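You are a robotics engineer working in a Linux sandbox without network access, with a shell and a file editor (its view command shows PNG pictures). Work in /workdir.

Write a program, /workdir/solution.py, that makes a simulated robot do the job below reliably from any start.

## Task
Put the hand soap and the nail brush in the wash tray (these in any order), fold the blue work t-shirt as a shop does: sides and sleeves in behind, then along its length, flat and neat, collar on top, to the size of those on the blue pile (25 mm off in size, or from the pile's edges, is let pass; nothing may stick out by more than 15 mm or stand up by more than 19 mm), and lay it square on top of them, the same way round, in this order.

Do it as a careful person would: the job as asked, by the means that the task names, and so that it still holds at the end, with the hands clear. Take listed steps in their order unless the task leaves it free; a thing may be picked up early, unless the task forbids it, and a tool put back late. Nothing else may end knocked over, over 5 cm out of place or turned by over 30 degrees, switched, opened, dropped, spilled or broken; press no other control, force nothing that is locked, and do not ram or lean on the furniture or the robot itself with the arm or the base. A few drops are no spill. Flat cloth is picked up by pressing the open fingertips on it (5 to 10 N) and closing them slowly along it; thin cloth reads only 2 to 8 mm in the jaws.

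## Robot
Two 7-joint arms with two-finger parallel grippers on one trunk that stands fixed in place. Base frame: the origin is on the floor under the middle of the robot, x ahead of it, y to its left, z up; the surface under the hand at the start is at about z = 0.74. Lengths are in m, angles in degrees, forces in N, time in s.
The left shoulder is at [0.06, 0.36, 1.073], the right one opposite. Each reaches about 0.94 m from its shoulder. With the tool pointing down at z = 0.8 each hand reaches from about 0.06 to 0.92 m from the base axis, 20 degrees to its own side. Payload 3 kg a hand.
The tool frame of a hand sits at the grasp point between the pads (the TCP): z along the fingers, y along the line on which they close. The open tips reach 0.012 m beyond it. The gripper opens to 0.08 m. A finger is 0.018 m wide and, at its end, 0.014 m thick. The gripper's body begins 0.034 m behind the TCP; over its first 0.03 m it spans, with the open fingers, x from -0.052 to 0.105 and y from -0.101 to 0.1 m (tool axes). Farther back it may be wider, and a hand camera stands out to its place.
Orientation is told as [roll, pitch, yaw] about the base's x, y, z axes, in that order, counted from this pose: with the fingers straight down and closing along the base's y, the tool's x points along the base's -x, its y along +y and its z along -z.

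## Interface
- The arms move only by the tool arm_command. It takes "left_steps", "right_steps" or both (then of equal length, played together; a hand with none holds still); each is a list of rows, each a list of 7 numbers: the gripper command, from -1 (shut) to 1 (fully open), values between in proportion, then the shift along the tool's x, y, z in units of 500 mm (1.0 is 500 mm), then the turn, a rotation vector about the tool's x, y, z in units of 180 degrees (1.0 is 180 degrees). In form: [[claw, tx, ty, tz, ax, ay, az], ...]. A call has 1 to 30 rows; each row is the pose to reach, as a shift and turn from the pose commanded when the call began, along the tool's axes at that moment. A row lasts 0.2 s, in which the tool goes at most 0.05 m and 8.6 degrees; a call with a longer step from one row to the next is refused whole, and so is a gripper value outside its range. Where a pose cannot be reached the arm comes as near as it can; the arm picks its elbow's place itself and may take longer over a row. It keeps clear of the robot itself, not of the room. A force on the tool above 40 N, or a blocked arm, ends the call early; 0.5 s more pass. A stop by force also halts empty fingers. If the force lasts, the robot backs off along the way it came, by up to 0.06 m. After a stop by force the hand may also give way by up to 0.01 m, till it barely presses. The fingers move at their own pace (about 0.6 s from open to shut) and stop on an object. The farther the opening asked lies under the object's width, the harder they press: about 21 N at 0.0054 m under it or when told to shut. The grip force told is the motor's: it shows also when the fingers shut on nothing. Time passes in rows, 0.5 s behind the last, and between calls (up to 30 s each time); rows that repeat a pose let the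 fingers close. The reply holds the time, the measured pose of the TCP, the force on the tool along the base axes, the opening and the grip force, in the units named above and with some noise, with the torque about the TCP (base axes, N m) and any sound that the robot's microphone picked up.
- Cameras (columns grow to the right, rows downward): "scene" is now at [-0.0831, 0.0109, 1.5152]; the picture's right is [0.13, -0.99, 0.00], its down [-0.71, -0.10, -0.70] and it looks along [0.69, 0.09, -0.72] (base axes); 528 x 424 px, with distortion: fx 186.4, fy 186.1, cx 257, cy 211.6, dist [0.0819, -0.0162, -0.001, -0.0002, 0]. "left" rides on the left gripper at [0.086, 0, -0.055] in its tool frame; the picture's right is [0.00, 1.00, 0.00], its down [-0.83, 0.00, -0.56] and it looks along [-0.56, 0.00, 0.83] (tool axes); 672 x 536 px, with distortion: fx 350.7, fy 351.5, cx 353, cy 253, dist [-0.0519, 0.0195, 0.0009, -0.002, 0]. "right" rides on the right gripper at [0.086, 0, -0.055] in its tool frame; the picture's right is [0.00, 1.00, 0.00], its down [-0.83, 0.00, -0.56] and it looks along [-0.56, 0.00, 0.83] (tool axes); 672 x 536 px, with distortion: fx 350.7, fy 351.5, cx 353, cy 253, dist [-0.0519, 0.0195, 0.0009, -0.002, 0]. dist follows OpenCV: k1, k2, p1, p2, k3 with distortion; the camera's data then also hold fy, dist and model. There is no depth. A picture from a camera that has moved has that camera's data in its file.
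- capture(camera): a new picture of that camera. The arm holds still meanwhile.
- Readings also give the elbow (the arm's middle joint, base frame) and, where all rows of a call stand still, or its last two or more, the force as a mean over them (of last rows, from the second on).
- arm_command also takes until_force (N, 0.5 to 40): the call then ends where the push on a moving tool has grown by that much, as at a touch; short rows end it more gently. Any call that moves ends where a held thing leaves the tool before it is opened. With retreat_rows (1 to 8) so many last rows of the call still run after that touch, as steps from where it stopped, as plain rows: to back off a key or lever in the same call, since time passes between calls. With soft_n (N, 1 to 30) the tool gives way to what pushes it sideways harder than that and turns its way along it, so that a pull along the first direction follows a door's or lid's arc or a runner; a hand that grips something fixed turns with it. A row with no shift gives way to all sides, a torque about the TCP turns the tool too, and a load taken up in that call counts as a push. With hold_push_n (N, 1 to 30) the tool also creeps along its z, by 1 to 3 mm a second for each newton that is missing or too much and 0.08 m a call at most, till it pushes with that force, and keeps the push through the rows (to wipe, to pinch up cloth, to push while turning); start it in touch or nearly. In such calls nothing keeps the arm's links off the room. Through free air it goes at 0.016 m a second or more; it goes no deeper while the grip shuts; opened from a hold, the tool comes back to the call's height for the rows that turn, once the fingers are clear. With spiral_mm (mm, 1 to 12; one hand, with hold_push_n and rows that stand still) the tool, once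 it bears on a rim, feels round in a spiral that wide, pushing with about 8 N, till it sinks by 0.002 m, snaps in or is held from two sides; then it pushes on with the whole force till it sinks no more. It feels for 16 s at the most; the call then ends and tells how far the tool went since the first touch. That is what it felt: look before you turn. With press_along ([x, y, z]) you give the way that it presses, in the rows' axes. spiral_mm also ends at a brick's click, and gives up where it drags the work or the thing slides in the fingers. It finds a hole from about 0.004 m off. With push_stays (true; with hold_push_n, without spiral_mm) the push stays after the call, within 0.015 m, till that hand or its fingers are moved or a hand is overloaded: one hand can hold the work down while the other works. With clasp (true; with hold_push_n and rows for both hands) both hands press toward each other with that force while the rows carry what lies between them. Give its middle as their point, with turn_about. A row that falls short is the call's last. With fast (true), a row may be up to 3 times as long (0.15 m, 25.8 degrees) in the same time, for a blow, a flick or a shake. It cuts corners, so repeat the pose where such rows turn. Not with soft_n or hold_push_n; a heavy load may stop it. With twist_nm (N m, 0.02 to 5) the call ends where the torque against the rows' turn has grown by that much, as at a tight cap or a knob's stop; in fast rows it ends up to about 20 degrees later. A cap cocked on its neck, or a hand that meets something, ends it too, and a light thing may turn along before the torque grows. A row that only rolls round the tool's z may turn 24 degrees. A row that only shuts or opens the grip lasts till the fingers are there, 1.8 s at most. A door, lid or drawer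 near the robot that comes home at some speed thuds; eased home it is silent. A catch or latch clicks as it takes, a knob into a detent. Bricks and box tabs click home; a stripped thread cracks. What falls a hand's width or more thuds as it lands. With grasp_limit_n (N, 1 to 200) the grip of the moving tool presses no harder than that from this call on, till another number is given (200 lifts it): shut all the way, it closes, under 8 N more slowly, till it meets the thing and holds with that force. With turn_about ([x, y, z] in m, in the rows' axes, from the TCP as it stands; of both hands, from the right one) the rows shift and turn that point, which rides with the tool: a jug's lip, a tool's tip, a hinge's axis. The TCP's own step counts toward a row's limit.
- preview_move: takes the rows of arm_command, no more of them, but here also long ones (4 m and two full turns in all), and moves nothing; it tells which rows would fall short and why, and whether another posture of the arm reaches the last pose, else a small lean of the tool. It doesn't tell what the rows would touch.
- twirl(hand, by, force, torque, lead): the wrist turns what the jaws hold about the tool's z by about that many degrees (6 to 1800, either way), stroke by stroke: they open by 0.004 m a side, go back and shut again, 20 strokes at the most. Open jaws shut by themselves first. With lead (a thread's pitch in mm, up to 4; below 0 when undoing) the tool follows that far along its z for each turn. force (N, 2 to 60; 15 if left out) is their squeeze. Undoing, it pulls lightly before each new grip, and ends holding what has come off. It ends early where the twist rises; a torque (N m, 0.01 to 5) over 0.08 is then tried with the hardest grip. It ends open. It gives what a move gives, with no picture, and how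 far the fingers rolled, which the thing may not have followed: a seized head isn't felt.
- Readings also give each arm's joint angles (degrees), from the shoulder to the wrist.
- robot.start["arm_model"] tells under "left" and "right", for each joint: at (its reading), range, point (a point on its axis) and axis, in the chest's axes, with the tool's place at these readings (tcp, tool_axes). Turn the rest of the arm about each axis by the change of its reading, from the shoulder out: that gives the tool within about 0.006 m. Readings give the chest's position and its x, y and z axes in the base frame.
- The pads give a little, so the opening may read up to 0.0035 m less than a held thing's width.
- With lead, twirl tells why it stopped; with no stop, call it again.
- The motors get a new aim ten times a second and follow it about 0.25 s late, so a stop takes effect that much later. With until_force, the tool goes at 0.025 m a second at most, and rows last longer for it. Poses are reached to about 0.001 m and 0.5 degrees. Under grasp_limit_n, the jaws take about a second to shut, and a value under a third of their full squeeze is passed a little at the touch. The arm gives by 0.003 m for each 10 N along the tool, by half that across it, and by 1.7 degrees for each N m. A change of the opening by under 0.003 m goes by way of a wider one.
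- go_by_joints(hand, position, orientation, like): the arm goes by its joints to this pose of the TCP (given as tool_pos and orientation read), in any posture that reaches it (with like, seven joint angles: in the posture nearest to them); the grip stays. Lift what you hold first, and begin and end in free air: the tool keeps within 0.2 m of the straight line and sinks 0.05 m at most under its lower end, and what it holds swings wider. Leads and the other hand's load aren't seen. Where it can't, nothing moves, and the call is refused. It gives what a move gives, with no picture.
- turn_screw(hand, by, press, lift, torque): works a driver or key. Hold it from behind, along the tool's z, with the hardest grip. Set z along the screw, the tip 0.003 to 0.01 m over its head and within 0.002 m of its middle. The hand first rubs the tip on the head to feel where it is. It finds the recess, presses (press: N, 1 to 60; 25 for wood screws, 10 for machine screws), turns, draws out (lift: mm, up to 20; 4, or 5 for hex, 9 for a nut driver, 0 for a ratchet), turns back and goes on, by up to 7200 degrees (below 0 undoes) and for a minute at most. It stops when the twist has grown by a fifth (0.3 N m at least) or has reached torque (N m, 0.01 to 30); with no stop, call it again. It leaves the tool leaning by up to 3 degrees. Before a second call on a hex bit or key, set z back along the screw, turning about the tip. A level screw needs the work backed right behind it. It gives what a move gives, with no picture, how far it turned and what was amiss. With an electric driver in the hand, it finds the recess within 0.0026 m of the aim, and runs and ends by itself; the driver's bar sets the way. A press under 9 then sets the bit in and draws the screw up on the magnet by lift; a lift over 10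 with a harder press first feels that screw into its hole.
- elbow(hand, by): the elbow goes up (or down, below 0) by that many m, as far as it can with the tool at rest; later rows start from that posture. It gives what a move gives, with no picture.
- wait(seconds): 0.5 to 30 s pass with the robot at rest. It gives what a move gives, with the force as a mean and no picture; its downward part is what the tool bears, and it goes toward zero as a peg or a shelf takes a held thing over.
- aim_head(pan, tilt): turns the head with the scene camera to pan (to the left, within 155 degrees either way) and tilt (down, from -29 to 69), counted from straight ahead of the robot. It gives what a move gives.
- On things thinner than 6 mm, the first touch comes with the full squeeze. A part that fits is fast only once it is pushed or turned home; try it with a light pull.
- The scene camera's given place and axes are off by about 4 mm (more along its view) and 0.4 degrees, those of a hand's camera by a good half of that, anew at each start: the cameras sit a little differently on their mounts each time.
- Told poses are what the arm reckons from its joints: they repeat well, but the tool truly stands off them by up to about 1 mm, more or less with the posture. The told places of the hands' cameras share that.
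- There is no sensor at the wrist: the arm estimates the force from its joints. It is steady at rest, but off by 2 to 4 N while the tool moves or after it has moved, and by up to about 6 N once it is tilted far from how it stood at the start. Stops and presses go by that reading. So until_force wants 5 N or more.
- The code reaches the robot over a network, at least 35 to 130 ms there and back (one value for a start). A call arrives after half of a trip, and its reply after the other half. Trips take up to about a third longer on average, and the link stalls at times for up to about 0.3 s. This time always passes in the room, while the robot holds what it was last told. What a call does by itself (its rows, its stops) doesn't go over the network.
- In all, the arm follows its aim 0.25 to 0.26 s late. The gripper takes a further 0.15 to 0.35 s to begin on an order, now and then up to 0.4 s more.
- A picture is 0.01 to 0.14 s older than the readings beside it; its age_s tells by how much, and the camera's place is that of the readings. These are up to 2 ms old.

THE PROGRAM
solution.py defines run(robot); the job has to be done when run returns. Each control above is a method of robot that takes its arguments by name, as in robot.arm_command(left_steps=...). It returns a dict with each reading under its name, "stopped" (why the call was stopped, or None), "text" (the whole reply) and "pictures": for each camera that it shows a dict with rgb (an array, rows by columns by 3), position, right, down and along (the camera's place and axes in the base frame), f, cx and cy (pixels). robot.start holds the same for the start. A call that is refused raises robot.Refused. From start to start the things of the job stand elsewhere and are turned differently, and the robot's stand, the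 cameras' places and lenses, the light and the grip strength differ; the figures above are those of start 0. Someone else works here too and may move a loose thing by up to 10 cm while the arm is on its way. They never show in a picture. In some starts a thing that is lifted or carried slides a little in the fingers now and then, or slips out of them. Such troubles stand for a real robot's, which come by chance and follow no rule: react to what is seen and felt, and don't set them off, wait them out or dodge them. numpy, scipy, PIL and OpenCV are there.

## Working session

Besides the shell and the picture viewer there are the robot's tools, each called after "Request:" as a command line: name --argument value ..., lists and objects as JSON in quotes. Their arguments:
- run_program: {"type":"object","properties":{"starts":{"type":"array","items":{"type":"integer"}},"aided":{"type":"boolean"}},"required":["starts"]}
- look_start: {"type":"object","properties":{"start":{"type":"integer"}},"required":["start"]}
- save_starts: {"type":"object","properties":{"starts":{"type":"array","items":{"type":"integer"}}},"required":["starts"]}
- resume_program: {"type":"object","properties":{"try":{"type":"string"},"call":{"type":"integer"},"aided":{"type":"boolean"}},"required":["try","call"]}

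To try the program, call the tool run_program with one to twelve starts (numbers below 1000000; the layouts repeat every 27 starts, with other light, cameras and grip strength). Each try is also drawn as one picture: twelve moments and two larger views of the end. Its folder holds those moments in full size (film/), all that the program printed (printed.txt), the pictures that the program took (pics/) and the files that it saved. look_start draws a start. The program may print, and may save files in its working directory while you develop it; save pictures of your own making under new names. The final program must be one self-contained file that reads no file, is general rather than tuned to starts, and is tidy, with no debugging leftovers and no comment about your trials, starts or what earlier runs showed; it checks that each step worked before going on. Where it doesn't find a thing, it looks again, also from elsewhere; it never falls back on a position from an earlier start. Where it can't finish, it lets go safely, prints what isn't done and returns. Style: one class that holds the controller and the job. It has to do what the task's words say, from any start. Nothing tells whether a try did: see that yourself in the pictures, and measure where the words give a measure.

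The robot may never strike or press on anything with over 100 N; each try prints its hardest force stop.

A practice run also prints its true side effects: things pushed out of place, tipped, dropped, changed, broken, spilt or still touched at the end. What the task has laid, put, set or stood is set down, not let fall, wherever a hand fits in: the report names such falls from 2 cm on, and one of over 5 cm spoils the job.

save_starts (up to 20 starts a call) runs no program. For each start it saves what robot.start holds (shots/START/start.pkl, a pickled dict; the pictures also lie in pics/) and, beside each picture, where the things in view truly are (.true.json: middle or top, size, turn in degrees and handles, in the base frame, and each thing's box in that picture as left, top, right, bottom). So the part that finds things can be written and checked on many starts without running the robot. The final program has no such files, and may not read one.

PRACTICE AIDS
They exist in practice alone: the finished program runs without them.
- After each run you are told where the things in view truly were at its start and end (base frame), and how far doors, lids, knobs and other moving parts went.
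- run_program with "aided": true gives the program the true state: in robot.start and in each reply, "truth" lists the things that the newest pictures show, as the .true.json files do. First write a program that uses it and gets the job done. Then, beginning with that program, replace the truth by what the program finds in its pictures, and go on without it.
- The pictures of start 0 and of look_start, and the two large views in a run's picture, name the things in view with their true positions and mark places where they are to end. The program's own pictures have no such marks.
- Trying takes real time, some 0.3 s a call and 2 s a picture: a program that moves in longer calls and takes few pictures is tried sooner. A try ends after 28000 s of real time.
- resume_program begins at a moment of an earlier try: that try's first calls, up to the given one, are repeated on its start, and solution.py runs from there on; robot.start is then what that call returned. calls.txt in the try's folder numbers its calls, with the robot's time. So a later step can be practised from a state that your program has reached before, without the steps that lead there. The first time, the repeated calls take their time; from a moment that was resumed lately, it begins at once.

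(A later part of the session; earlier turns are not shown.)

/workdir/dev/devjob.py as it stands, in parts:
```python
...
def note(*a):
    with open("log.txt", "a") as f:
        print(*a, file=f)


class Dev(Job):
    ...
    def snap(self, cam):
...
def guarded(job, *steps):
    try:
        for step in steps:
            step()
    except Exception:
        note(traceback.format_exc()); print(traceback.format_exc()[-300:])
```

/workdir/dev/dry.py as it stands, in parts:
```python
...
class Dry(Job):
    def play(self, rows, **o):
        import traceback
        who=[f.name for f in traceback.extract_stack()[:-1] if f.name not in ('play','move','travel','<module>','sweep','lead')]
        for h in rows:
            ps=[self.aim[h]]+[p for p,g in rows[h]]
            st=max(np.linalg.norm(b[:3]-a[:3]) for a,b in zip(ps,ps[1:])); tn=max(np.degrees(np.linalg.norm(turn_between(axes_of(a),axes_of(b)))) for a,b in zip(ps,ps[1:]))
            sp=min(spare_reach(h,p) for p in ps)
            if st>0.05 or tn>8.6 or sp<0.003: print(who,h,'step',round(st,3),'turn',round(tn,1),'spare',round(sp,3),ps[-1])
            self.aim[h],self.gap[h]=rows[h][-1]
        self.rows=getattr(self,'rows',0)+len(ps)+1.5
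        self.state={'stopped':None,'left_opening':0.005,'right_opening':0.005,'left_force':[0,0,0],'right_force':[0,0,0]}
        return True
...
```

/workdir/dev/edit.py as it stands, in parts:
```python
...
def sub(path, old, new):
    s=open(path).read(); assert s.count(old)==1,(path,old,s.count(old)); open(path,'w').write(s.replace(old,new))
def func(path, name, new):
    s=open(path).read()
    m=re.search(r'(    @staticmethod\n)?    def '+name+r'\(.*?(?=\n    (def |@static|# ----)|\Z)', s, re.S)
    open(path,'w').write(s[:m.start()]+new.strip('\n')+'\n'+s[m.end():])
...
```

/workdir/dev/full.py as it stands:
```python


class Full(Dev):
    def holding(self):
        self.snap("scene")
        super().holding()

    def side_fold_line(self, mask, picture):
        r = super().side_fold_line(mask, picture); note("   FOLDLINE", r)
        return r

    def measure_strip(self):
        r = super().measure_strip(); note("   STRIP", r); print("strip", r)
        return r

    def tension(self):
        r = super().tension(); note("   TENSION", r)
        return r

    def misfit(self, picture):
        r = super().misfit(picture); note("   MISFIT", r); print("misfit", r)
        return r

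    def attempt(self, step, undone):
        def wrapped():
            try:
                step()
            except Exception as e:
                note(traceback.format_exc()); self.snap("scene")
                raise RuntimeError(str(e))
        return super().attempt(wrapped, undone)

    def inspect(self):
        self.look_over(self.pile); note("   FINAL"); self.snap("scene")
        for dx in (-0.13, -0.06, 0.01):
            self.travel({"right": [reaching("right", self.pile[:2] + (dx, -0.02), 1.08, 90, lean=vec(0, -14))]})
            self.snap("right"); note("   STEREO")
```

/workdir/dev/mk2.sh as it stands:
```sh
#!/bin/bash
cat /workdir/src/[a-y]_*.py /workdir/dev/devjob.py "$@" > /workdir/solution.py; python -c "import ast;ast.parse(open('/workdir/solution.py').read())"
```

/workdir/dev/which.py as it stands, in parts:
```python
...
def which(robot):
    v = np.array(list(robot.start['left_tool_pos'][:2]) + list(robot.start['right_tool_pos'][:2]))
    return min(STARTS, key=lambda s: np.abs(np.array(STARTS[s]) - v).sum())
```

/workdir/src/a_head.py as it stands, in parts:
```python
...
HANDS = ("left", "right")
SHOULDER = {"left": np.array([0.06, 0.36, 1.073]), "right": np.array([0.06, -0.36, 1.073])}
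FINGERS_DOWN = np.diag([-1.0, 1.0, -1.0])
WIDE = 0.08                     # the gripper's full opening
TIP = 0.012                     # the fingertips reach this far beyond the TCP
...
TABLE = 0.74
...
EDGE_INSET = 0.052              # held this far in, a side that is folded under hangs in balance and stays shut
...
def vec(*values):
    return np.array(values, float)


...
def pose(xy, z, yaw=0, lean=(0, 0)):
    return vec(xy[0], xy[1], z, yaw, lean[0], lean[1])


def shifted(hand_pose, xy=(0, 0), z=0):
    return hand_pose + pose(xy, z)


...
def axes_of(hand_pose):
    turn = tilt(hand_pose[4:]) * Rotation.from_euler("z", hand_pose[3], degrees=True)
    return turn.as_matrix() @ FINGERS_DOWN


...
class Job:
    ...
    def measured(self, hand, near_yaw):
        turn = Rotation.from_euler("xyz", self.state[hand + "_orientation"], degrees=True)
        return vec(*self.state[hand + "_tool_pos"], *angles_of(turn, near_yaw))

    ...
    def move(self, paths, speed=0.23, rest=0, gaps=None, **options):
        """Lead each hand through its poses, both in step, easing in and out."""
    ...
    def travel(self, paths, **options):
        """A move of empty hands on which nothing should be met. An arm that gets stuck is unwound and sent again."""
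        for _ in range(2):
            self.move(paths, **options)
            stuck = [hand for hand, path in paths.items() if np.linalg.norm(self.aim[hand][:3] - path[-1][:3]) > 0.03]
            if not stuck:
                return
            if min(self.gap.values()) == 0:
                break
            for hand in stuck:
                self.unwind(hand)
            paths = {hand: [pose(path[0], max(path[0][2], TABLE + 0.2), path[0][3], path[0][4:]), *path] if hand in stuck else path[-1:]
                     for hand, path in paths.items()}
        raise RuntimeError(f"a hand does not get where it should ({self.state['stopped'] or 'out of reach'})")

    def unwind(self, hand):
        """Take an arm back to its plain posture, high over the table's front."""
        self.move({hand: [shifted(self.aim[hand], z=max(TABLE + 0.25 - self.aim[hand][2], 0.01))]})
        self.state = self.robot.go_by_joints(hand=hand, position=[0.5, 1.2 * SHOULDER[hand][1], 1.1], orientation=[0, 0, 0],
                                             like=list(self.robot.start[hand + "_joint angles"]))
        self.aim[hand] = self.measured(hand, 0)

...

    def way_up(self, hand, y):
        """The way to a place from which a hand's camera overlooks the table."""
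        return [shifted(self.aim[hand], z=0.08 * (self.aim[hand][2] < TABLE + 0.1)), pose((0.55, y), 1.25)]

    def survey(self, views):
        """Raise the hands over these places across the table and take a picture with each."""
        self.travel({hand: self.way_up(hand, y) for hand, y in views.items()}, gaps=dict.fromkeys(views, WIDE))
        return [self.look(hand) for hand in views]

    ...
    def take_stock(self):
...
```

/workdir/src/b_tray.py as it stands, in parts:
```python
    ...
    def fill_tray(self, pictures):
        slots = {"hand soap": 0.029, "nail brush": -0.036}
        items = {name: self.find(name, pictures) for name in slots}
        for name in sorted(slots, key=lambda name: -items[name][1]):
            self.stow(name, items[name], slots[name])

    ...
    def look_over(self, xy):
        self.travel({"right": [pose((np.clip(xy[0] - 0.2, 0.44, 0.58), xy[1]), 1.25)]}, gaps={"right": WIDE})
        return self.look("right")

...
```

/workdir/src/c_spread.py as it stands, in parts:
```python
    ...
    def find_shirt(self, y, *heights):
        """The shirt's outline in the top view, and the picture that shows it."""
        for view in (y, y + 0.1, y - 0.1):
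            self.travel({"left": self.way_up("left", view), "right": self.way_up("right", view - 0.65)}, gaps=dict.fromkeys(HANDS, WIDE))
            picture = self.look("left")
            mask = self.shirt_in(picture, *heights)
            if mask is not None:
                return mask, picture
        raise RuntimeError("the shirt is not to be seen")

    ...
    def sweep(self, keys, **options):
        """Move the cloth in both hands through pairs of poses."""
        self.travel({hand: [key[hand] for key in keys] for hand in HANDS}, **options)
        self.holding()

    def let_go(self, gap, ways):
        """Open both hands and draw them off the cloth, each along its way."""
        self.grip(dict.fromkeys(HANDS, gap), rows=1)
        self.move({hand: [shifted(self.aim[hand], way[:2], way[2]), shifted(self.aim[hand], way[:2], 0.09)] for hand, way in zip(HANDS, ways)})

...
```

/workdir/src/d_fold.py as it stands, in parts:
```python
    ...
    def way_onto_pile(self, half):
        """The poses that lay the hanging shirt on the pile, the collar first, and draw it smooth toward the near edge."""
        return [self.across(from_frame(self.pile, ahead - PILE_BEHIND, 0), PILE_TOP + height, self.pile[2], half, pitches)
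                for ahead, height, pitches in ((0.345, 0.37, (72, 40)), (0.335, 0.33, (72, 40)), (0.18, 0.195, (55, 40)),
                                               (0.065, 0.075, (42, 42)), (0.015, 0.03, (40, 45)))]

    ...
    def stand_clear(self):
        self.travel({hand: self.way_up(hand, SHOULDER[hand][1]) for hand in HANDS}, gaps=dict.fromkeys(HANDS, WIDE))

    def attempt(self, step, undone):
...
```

View /workdir/tmp/b.png

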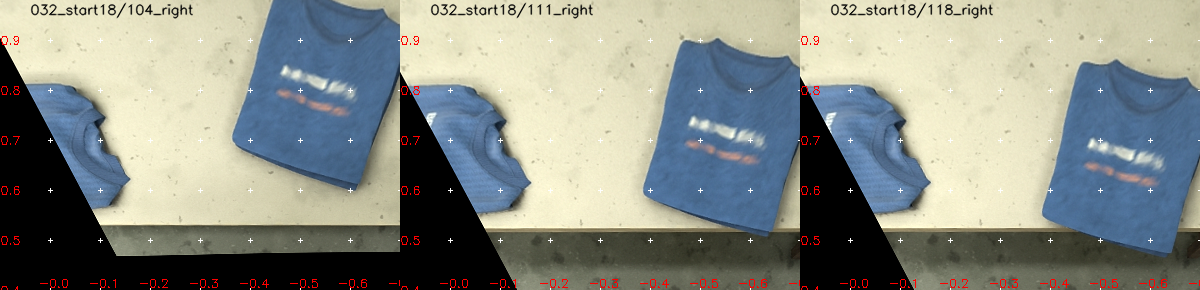

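View /workdir/tmp/c.png

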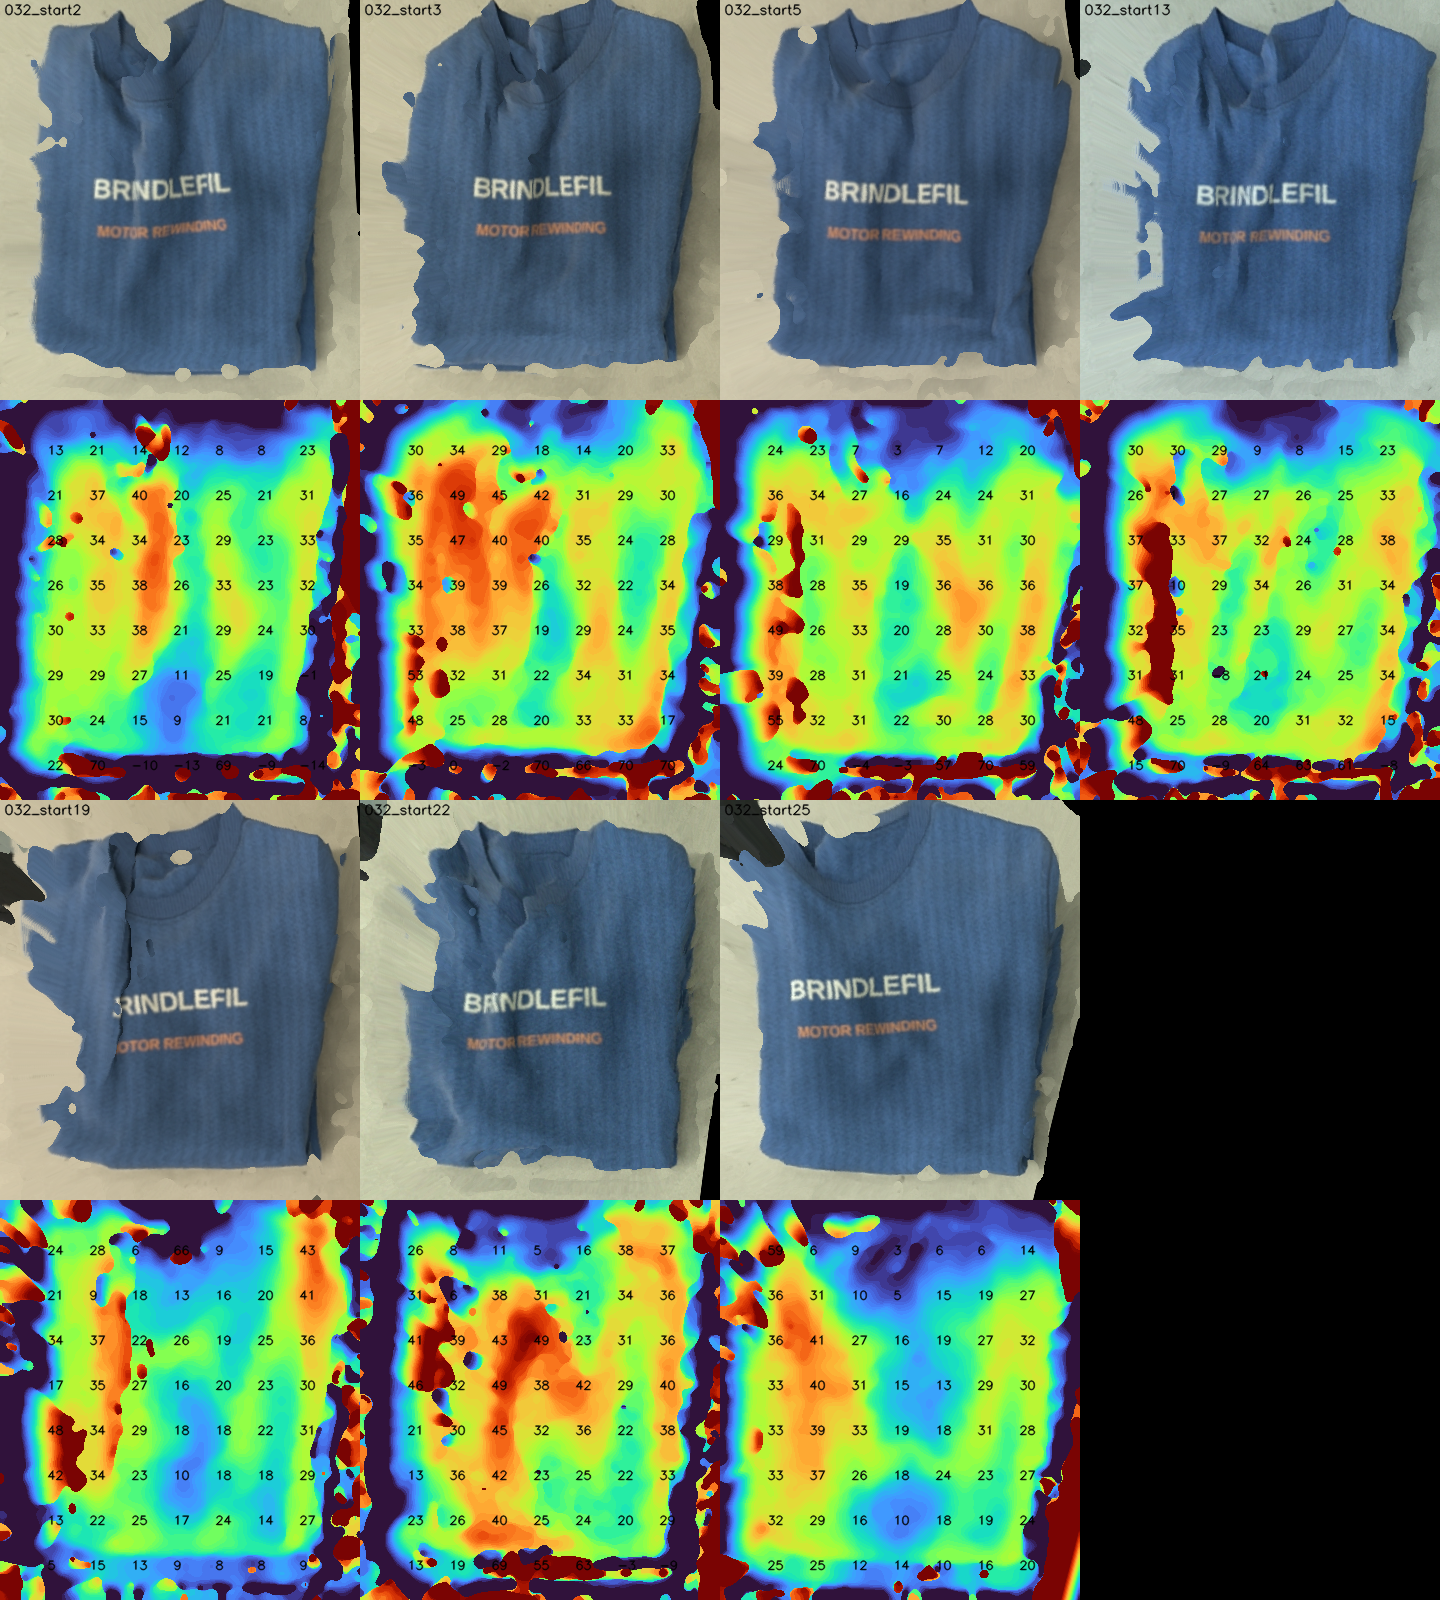

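View /workdir/tmp/a.png

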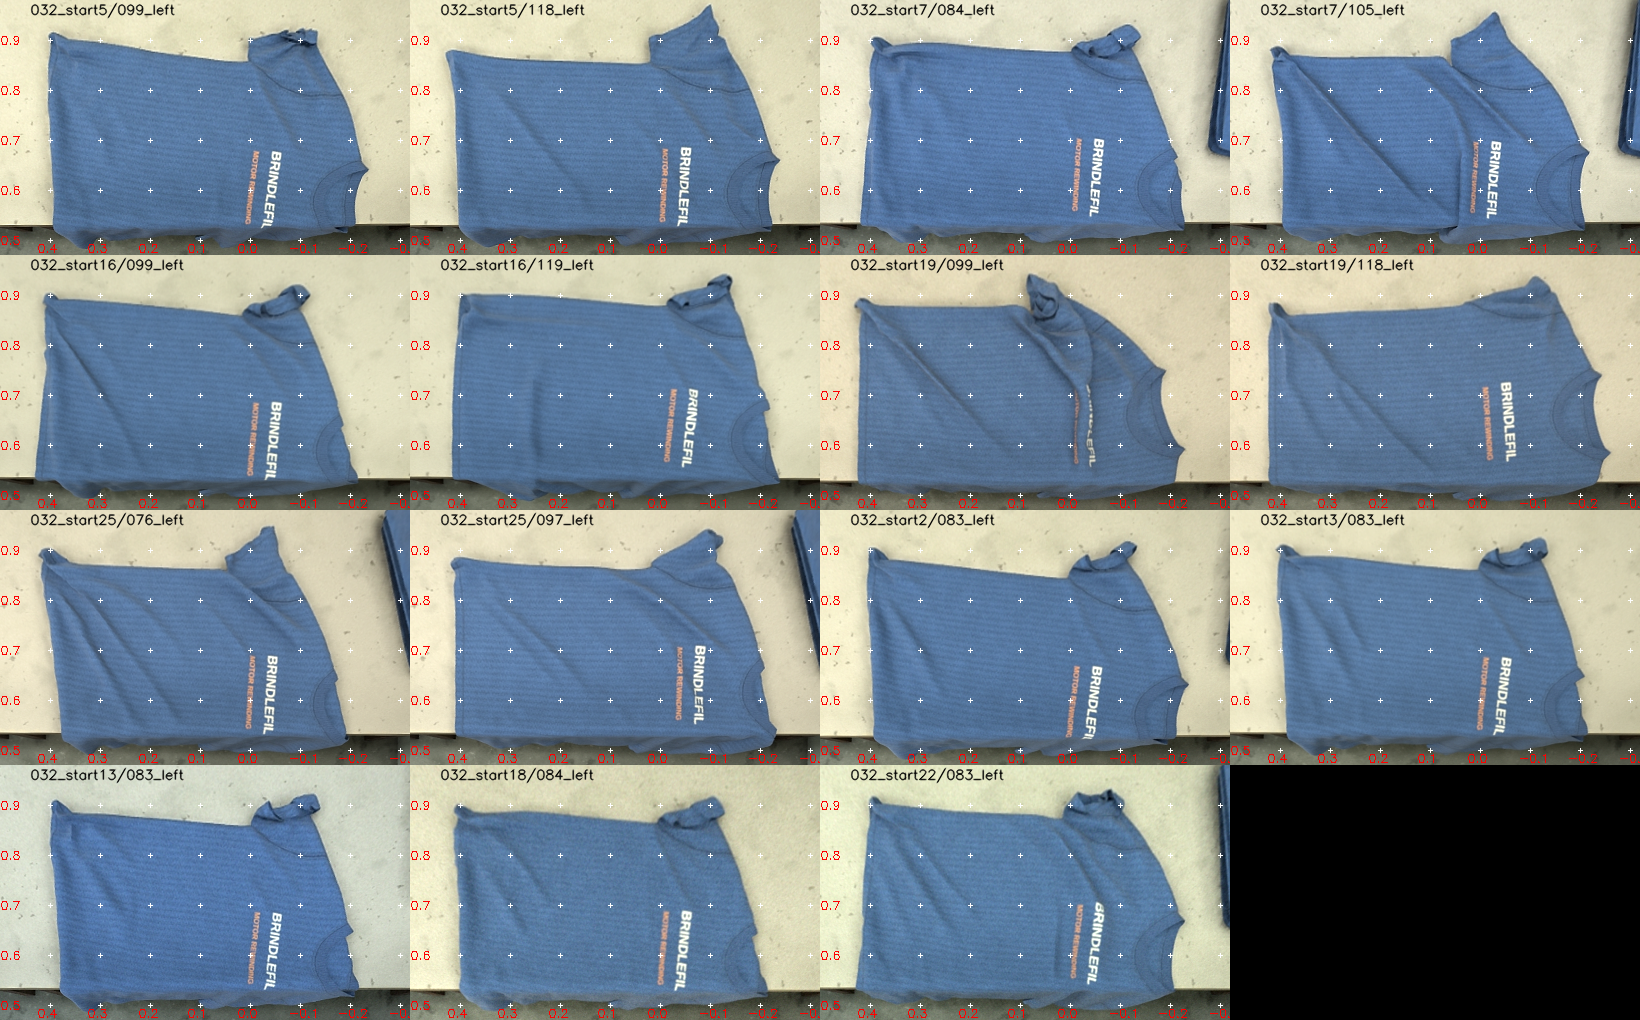

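```bash
cd /workdir; cat dev/edit.py; grep -h -B6 -A1 "would meet" runs/032_start7/log.txt runs/032_start16/log.txt | cut -c1-230 | head -40; grep -h "Q \[" runs/033_start0/log.txt | cut -c1-140; which gcc cc g++ clang; python -c "import numba" 2>&1 | tail -1; python -c "import mujoco" 2>&1 | tail -1
```

```text
import re
def sub(path, old, new):
    s=open(path).read(); assert s.count(old)==1,(path,old,s.count(old)); open(path,'w').write(s.replace(old,new))
def func(path, name, new):
    s=open(path).read()
    m=re.search(r'(    @staticmethod\n)?    def '+name+r'\(.*?(?=\n    (def |@static|# ----)|\Z)', s, re.S)
    open(path,'w').write(s[:m.start()]+new.strip('\n')+'\n'+s[m.end():])
A,B,C,D=['/workdir/src/'+f for f in ('a_head.py','b_tray.py','c_spread.py','d_fold.py')]
        q [46.1, 77.0, 8.6, 44.7, -36.2, 47.3, 70.0]
#121 t=254.9 r=1729 lift_by_cross_fold>sweep  
      l [0.765 0.205 0.892] [-173.  -11.   -1.] op 0.0068 F [1.0, -1.5, 1.2]  OFF [  0.034   0.233  -0.258 -38.01  -13.33   13.191]
        q [-157.0, -51.7, 161.9, 66.5, 18.0, 75.4, -169.3]
      r [0.624 0.189 0.89 ] [ 7. 26.  3.] op 0.0065 F [-0.9, 0.8, 0.5]  OFF [ -0.005   0.32   -0.26  -38.2     4.405 -18.158]
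        q [38.3, 47.0, 10.0, 81.2, -39.1, 37.2, 65.5]
        TEXT right hand out of reach, approached as far as the arm can: row 5 (row 5: the arm would meet the other arm; short by 0.004 m and 0.0 degrees) | left joints allow a turn about the tool's z of: [40.0, -10.0] | right join
Traceback (most recent call last):
--
#122 pic scene {'own_corners': [[0.73, 0.437, 0.746], [0.652, 0.412, 0.742], [0.776, 0.101, 0.741], [0.662, 0.065, 0.745]], 'neck': [0.698, -0.054, 0.742], 'top_z': 0.911}
#123 t=255.8 r=1746 attempt>put_down  
      l [0.762 0.205 0.891] [-173.  -11.   -1.] op 0.0068 F [1.4, -1.9, 1.2]  OFF [  0.062   0.      0.091  -0.08  -10.809  -1.409]
        q [-156.4, -50.3, 161.6, 69.0, 18.1, 73.8, -169.6]
      r [0.624 0.188 0.889] [ 7. 25.  3.] op 0.0065 F [-0.6, 1.2, 0.5]  OFF [-0.076  0.087  0.089  0.022 25.11   3.098]
        q [37.8, 47.1, 10.3, 81.1, -38.6, 37.5, 64.9]
        TEXT right hand out of reach, approached as far as the arm can: row 1 (row 1: the arm would meet the other arm; short by 0.003 m and 1.0 degrees) | left joints allow a turn about the tool's z of: [40.0, 0.0] | right joints
#124 t=259.9 r=1835 attempt>put_down {'until_force': 6} 
      l [0.758 0.204 0.882] [-173.  -10.   -1.] op 0.0068 F [1.6, -0.3, 1.3]  OFF [  0.058  -0.001   0.127  -0.172 -10.402  -1.443]
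        q [-154.2, -50.2, 159.2, 71.6, 20.2, 71.8, -170.8]
      r [0.637 0.173 0.867] [ 7. 21.  3.] op 0.0063 F [-0.5, 1.3, 1.9]  OFF [-0.063  0.073  0.112  0.038 21.225  2.737]
        q [76.5, 60.1, -43.8, 79.1, 35.0, 38.5, 23.4]
        TEXT left hand out of reach, approached as far as the arm can: row 2 (row 2: the arm would meet the other arm; short by 0.014 m and 1.0 degrees) | left joints allow a turn about the tool's z of: [40.0, -30.0] | right joint
#125 t=261.6 r=1872 put_down>grip  
--
      r [0.622 0.223 0.759] [ 0. 24.  0.] op 0.0072 F [1.2, -2.0, 3.2] 
#134 t=271.0 r=1622 lift_by_cross_fold>sweep  
      l [0.78  0.192 0.861] [-176.  -12.   -1.] op 0.0072 F [-0.6, 0.9, -2.0]  OFF [  0.044   0.216  -0.289 -40.5   -15.758  14.438]
        q [-155.8, -60.4, 158.0, 56.2, 22.6, 78.6, -171.6]
      r [0.622 0.181 0.856] [ 4. 26.  2.] op 0.0072 F [1.4, -2.4, -1.4]  OFF [ -0.002   0.317  -0.294 -40.677   4.606 -19.168]
        q [35.7, 49.8, 12.7, 81.7, -45.5, 36.5, 72.3]
        TEXT right hand out of reach, approached as far as the arm can: row 4 (row 4: the arm would meet the other arm; short by 0.006 m and 0.0 degrees) | left joints allow a turn about the tool's z of: [30.0, 0.0] | right joints
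Traceback (most recent call last):
--
#135 pic scene {'own_corners': [[0.762, 0.435, 0.742], [0.671, 0.417, 0.742], [0.752, 0.046, 0.741], [0.65, 0.034, 0.753]], 'neck': [0.693, -0.097, 0.744], 'top_z': 0.875}
#136 t=272.0 r=1649 attempt>put_down  
      l [0.766 0.192 0.861] [-176.  -10.   -1.] op 0.0072 F [0.8, -0.2, 0.6]  OFF [ 0.066 -0.     0.061 -0.083 -9.756 -0.952]
        q [-152.4, -54.4, 156.8, 68.1, 22.9, 71.2, -173.1]
      r [0.623 0.179 0.857] [ 4. 25.  2.] op 0.0072 F [1.5, -1.3, -0.6]  OFF [-0.077  0.079  0.057  0.077 25.225  1.941]
        q [35.2, 49.8, 13.1, 81.5, -44.9, 36.9, 71.3]
        TEXT right hand out of reach, approached as far as the arm can: row 2 (row 2: the arm would meet the other arm; short by 0.018 m and 4.0 degrees) | left joints allow a turn about the tool's z of: [30.0, -30.0] | right join
        Q [2.8, 58.6, 9.0, 66.1, -6.4, 67.9, -168.6] [49.1, 65.2, 2.0, 59.8, -30.0, 43.0, 69.7]
        Q [14.5, 35.9, 17.7, 62.2, 7.7, 68.1, -111.6] [-3.5, -4.4, 23.7, 119.3, 11.1, 41.4, -32.3]
        Q [60.9, 60.4, -37.4, 43.0, -39.6, 46.5, -4.4] [-22.1, 35.3, 22.8, 69.2, 32.9, 64.2, -145.2]
        Q [75.6, 76.0, -19.8, 44.0, -26.6, 53.2, 15.2] [-62.5, 32.9, 34.3, 128.9, 52.9, 40.9, -208.8]
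        Q [19.2, 59.5, -16.6, 65.9, 17.2, 69.0, -179.0] [-95.9, -89.4, 109.2, 57.1, 64.9, 53.9, 35.0]
        Q [-4.8, 42.2, 54.3, 67.2, -35.1, 66.4, -95.1] [-80.1, -36.0, 84.7, 104.9, 40.3, 71.5, -50.8]
        Q [36.7, 58.3, 24.8, 40.3, -91.0, 61.2, -16.5] [-149.6, -38.9, 127.4, 73.7, 68.5, 71.1, -163.7]
        Q [1.9, 55.0, 9.8, 73.0, -6.9, 64.5, -167.9] [45.2, 69.3, 8.2, 52.8, -35.3, 46.9, 69.1]
        Q [16.1, 34.4, 16.5, 64.6, 8.7, 66.7, -110.9] [-18.0, -1.7, 39.0, 116.3, 9.6, 41.7, -30.8]
        Q [58.6, 60.4, -35.9, 43.3, -39.4, 37.2, -7.7] [-32.5, 36.5, 39.3, 73.9, 22.6, 59.2, -141.1]
        Q [74.0, 75.8, -18.9, 45.6, -28.1, 44.5, 8.1] [-72.2, 36.0, 44.7, 132.3, 46.6, 35.2, -204.8]
        Q [19.6, 55.9, -15.5, 72.5, 16.1, 65.7, -179.0] [-100.6, -90.0, 110.1, 50.9, 62.2, 54.7, 36.7]
        Q [-12.6, 58.8, 82.9, 65.7, -60.5, 77.3, -86.3] [-81.8, -37.2, 86.2, 104.0, 44.0, 69.8, -51.3]
ModuleNotFoundError: No module named 'numba'which: no gcc in (/usr/local/sbin:/usr/local/bin:/usr/sbin:/usr/bin:/sbin:/bin)
which: no cc in (/usr/local/sbin:/usr/local/bin:/usr/sbin:/usr/bin:/sbin:/bin)
which: no g++ in (/usr/local/sbin:/usr/local/bin:/usr/sbin:/usr/bin:/sbin:/bin)
which: no clang in (/usr/local/sbin:/usr/local/bin:/usr/sbin:/usr/bin:/sbin:/bin)
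```

```bash
cd /workdir; grep -E "^#[0-9]+ t=" runs/032_start3/log.txt | awk '{print $1,$2,$3,$4}' | awk 'NR%3==0' | head -50
```

```text
#6 t=9.1 r=13 stow>pick
#9 t=18.1 r=24 stow>carry
#12 t=24.2 r=31 fill_tray>stow
#19 t=33.7 r=45 stow>pick
#22 t=40.2 r=54 stow>carry
#25 t=46.1 r=61 fill_tray>stow
#30 t=54.3 r=72 stow>pick
#33 t=63.0 r=83 stow>carry
#37 t=69.9 r=92 slide_tray>shove
#40 t=78.2 r=103 slide_tray>shove
#45 t=89.8 r=117 spread_shirt>take_from_heap
#48 t=98.9 r=237 take_from_heap>take_sleeve
#52 t=104.2 r=323 take_hem_corner>pinch
#55 t=111.5 r=451 lead>sweep
#61 t=122.2 r=615 lead>sweep
#65 t=131.6 r=669 spread_shirt>find_shirt
#69 t=138.7 r=694 fold_sides>pinch
#73 t=150.6 r=870 lead>sweep
#79 t=159.2 r=1009 let_go>grip
#83 t=166.5 r=1035 view_pile>look_over
#87 t=176.5 r=1053 fetch_pile>drag_pile
#91 t=185.2 r=1065 fetch_pile>shove
#94 t=193.3 r=1077 fetch_pile>shove
#99 t=207.9 r=1094 fold_and_stack>lift_by_cross_fold
#102 t=216.0 r=1199 pinch>grip
#107 t=229.9 r=1463 lay_on_pile>sweep
#111 t=236.5 r=1506 wrapped>fold_and_stack
#115 t=245.3 r=1522 return_pile>shove
#118 t=252.1 r=1564 view_pile>look_over
#122 t=261.0 r=1632 return_pile>shove
#126 t=271.1 r=1658 return_pile>shove
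#129 t=276.9 r=1716 return_pile>shove
#133 t=286.2 r=1726 return_pile>shove
#136 t=292.9 r=1766 view_pile>look_over
#140 t=300.3 r=1802 return_pile>shove
#144 t=308.7 r=1820 return_pile>shove
#147 t=314.4 r=1871 return_pile>shove
#151 t=323.1 r=1882 slide_tray>shove
#154 t=332.2 r=1894 <lambda>>slide_tray
#160 t=341.6 r=1908 guarded>inspect
```

```bash
cd /workdir
python - <<'E'
import sys; sys.path.insert(0,'dev')
from edit import *
func(A,'unwind','''
    def unwind(self, hand, position):
        """Take an arm to its plain posture, with the fingers pointing down at a place in free air."""
        self.state = self.robot.go_by_joints(hand=hand, position=list(position), orientation=[0, 0, 0], like=PLAIN_POSTURE)
        self.aim[hand] = self.measured(hand, 0)

    def raise_hands(self, places):
        """Take the hands, open, high over these places, from where their cameras overlook the table."""
        self.travel({hand: [shifted(self.aim[hand], z=0.08 * (self.aim[hand][2] < TABLE + 0.1)), pose(xy, 1.25)] for hand, xy in places.items()},
                    gaps=dict.fromkeys(places, WIDE))
        for hand in places:
            if abs(self.state[hand + "_joint angles"][2]) > 35:
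                self.unwind(hand, self.aim[hand][:3])
''')
sub(A,'''                self.unwind(hand)
''','''                self.move({hand: [shifted(self.aim[hand], z=max(TABLE + 0.25 - self.aim[hand][2], 0.01))]})
                self.unwind(hand, (0.5, 1.2 * SHOULDER[hand][1], 1.1))
''')
sub(A,'''    def way_up(self, hand, y):
        """The way to a place from which a hand's camera overlooks the table."""
        return [shifted(self.aim[hand], z=0.08 * (self.aim[hand][2] < TABLE + 0.1)), pose((0.55, y), 1.25)]

''','')
sub(A,'''        self.travel({hand: self.way_up(hand, y) for hand, y in views.items()}, gaps=dict.fromkeys(views, WIDE))
''','''        self.raise_hands({hand: (0.55, y) for hand, y in views.items()})
''')
sub(A,'''WIDE = 0.08  ''','''PLAIN_POSTURE = [0, 0, 0, 115, 0, 60, 0]
WIDE = 0.08  ''')
sub(B,'''        self.travel({"right": [pose((np.clip(xy[0] - 0.2, 0.44, 0.58), xy[1]), 1.25)]}, gaps={"right": WIDE})
''','''        self.raise_hands({"right": (np.clip(xy[0] - 0.2, 0.44, 0.58), xy[1])})
''')
sub(C,'''            self.travel({"left": self.way_up("left", view), "right": self.way_up("right", view - 0.65)}, gaps=dict.fromkeys(HANDS, WIDE))
''','''            self.raise_hands({"left": (0.55, view), "right": (0.55, view - 0.65)})
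''')
sub(D,'''        self.travel({hand: self.way_up(hand, SHOULDER[hand][1]) for hand in HANDS}, gaps=dict.fromkeys(HANDS, WIDE))
''','''        self.raise_hands({hand: (0.55, SHOULDER[hand][1]) for hand in HANDS})
''')
E
grep -n way_up src/*.py
cat > dev/r15.py <<'E'


class V(Full):
    splay = 0
    def unwind(self, hand, position):
        q = self.state[hand + "_joint angles"]; super().unwind(hand, position); self.calls += 1
        note(f"#{self.calls} UNWIND", hand, q, "->", self.state[hand + "_joint angles"])
    def across(self, middle, z, heading, half, pitches):
        return Job.across(middle, z, heading, half + 0.002 * (z > 0.85), pitches, self.splay * np.clip((z - 0.85) / 0.2, 0, 1))
    def hangshot(self):
        for c in ("left", "right"): self.snap(c)
        note("   HANG", self.state["left_joint angles"], self.state["right_joint angles"], self.tension())
    def lay_on_pile(self, half):
        self.hangshot()
        above, *way = self.way_onto_pile(half)
        self.sweep([self.across(vec(0.73, -0.19), 1.16, -5, half, (45, 25)), above], rest=3)
        self.hangshot()
        self.pile_name = "pile with the shirt"
        self.sweep(way, speed=0.14)
        self.let_go(0.026, [-axes_of(self.aim[hand])[:, 2] * (0.045, 0.045, 0.022) for hand in HANDS])


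def run(robot):
    global EDGE_INSET
    j = V(robot)
    EDGE_INSET, j.splay = ((0.052, 0), (0.052, 15), (0.072, 0), (0.072, 12), (0.036, 0), (0.062, 8))[which(robot) % 6]
    note("VARIANT", EDGE_INSET, j.splay); print("variant", EDGE_INSET, j.splay)
    if j.attempt(lambda: j.fill_tray(j.take_stock()), "tray"):
        j.attempt(j.fold_and_stack, "shirt")
    guarded(j, j.inspect)
E
dev/mk2.sh dev/which.py dev/full.py dev/r15.py; cat dev/t2.py | head -20; python - <<'E'
import re
s=open('/workdir/dev/dry.py').read()
s=s.replace("self.state={'stopped':None,","self.state={'stopped':None,'left_joint angles':[0]*7,'right_joint angles':[0]*7,")
open('/workdir/dev/dry.py','w').write(s)
E
python dev/dry.py
```

```text
import sys,glob,json; sys.path.insert(0,'/workdir/dev'); import vis
src=''.join(open(f).read() for f in sorted(glob.glob('/workdir/src/[a-y]_*.py'))); exec(src)
np.set_printoptions(suppress=True,precision=3,linewidth=200)
def job(front=0.534,end=0.70):
    j=Job.__new__(Job); j.table_colour={}; j.shirt_place=np.zeros(GRID.shape[:2],bool); j.table_front=front; j.table_end=end; j.pile=vec(0.83,-0.5,0,0.35,0.278); return j
def pic(j,f):
    hand='left' if 'left' in f else 'right'
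    import os; first=sorted(glob.glob(os.path.dirname(f)+f'/*_{hand}.png'))
    first=[x for x in first if not x.endswith('000_'+hand+'.png')][0]
    if hand not in j.table_colour: j.sort_colours(hand,vis.load(first))
    return j.sort_colours(hand,vis.load(f))
if __name__=='__main__':
    for f in '013_start17/pics/065_left.png 013_start0/pics/080_left.png 013_start11/pics/081_left.png 013_start15/pics/081_left.png 013_start25/pics/065_left.png 013_start3/pics/080_left.png'.split():
        j=job(); print(f,j.side_fold_line(j.shirt_in(pic(j,'/workdir/runs/'+f),CLOTH)))
    j=job(); j.pile=vec(0.631,-0.347,18.4,0.348,0.275); print(j.misfit(pic(j,'/workdir/runs/028_start17/pics/121_right.png')))
    j=job(); j.pile=vec(0.631,-0.347,18.4,0.348,0.275); print(j.misfit(pic(j,'/workdir/runs/028_start17/pics/094_right.png')))
    print(j.spot(pic(j,'/workdir/runs/028_start17/pics/121_right.png'),'pile'))
['fold_sides', 'let_go'] right step 0.033 turn 0.0 spare -0.002 [ 0.819 -0.053  0.852 90.     3.695  1.533]
['lift_by_cross_fold'] right step 0.03 turn 7.4 spare 0.003 [ 0.604  0.002  0.876  0.    24.     0.   ]
65.4
```

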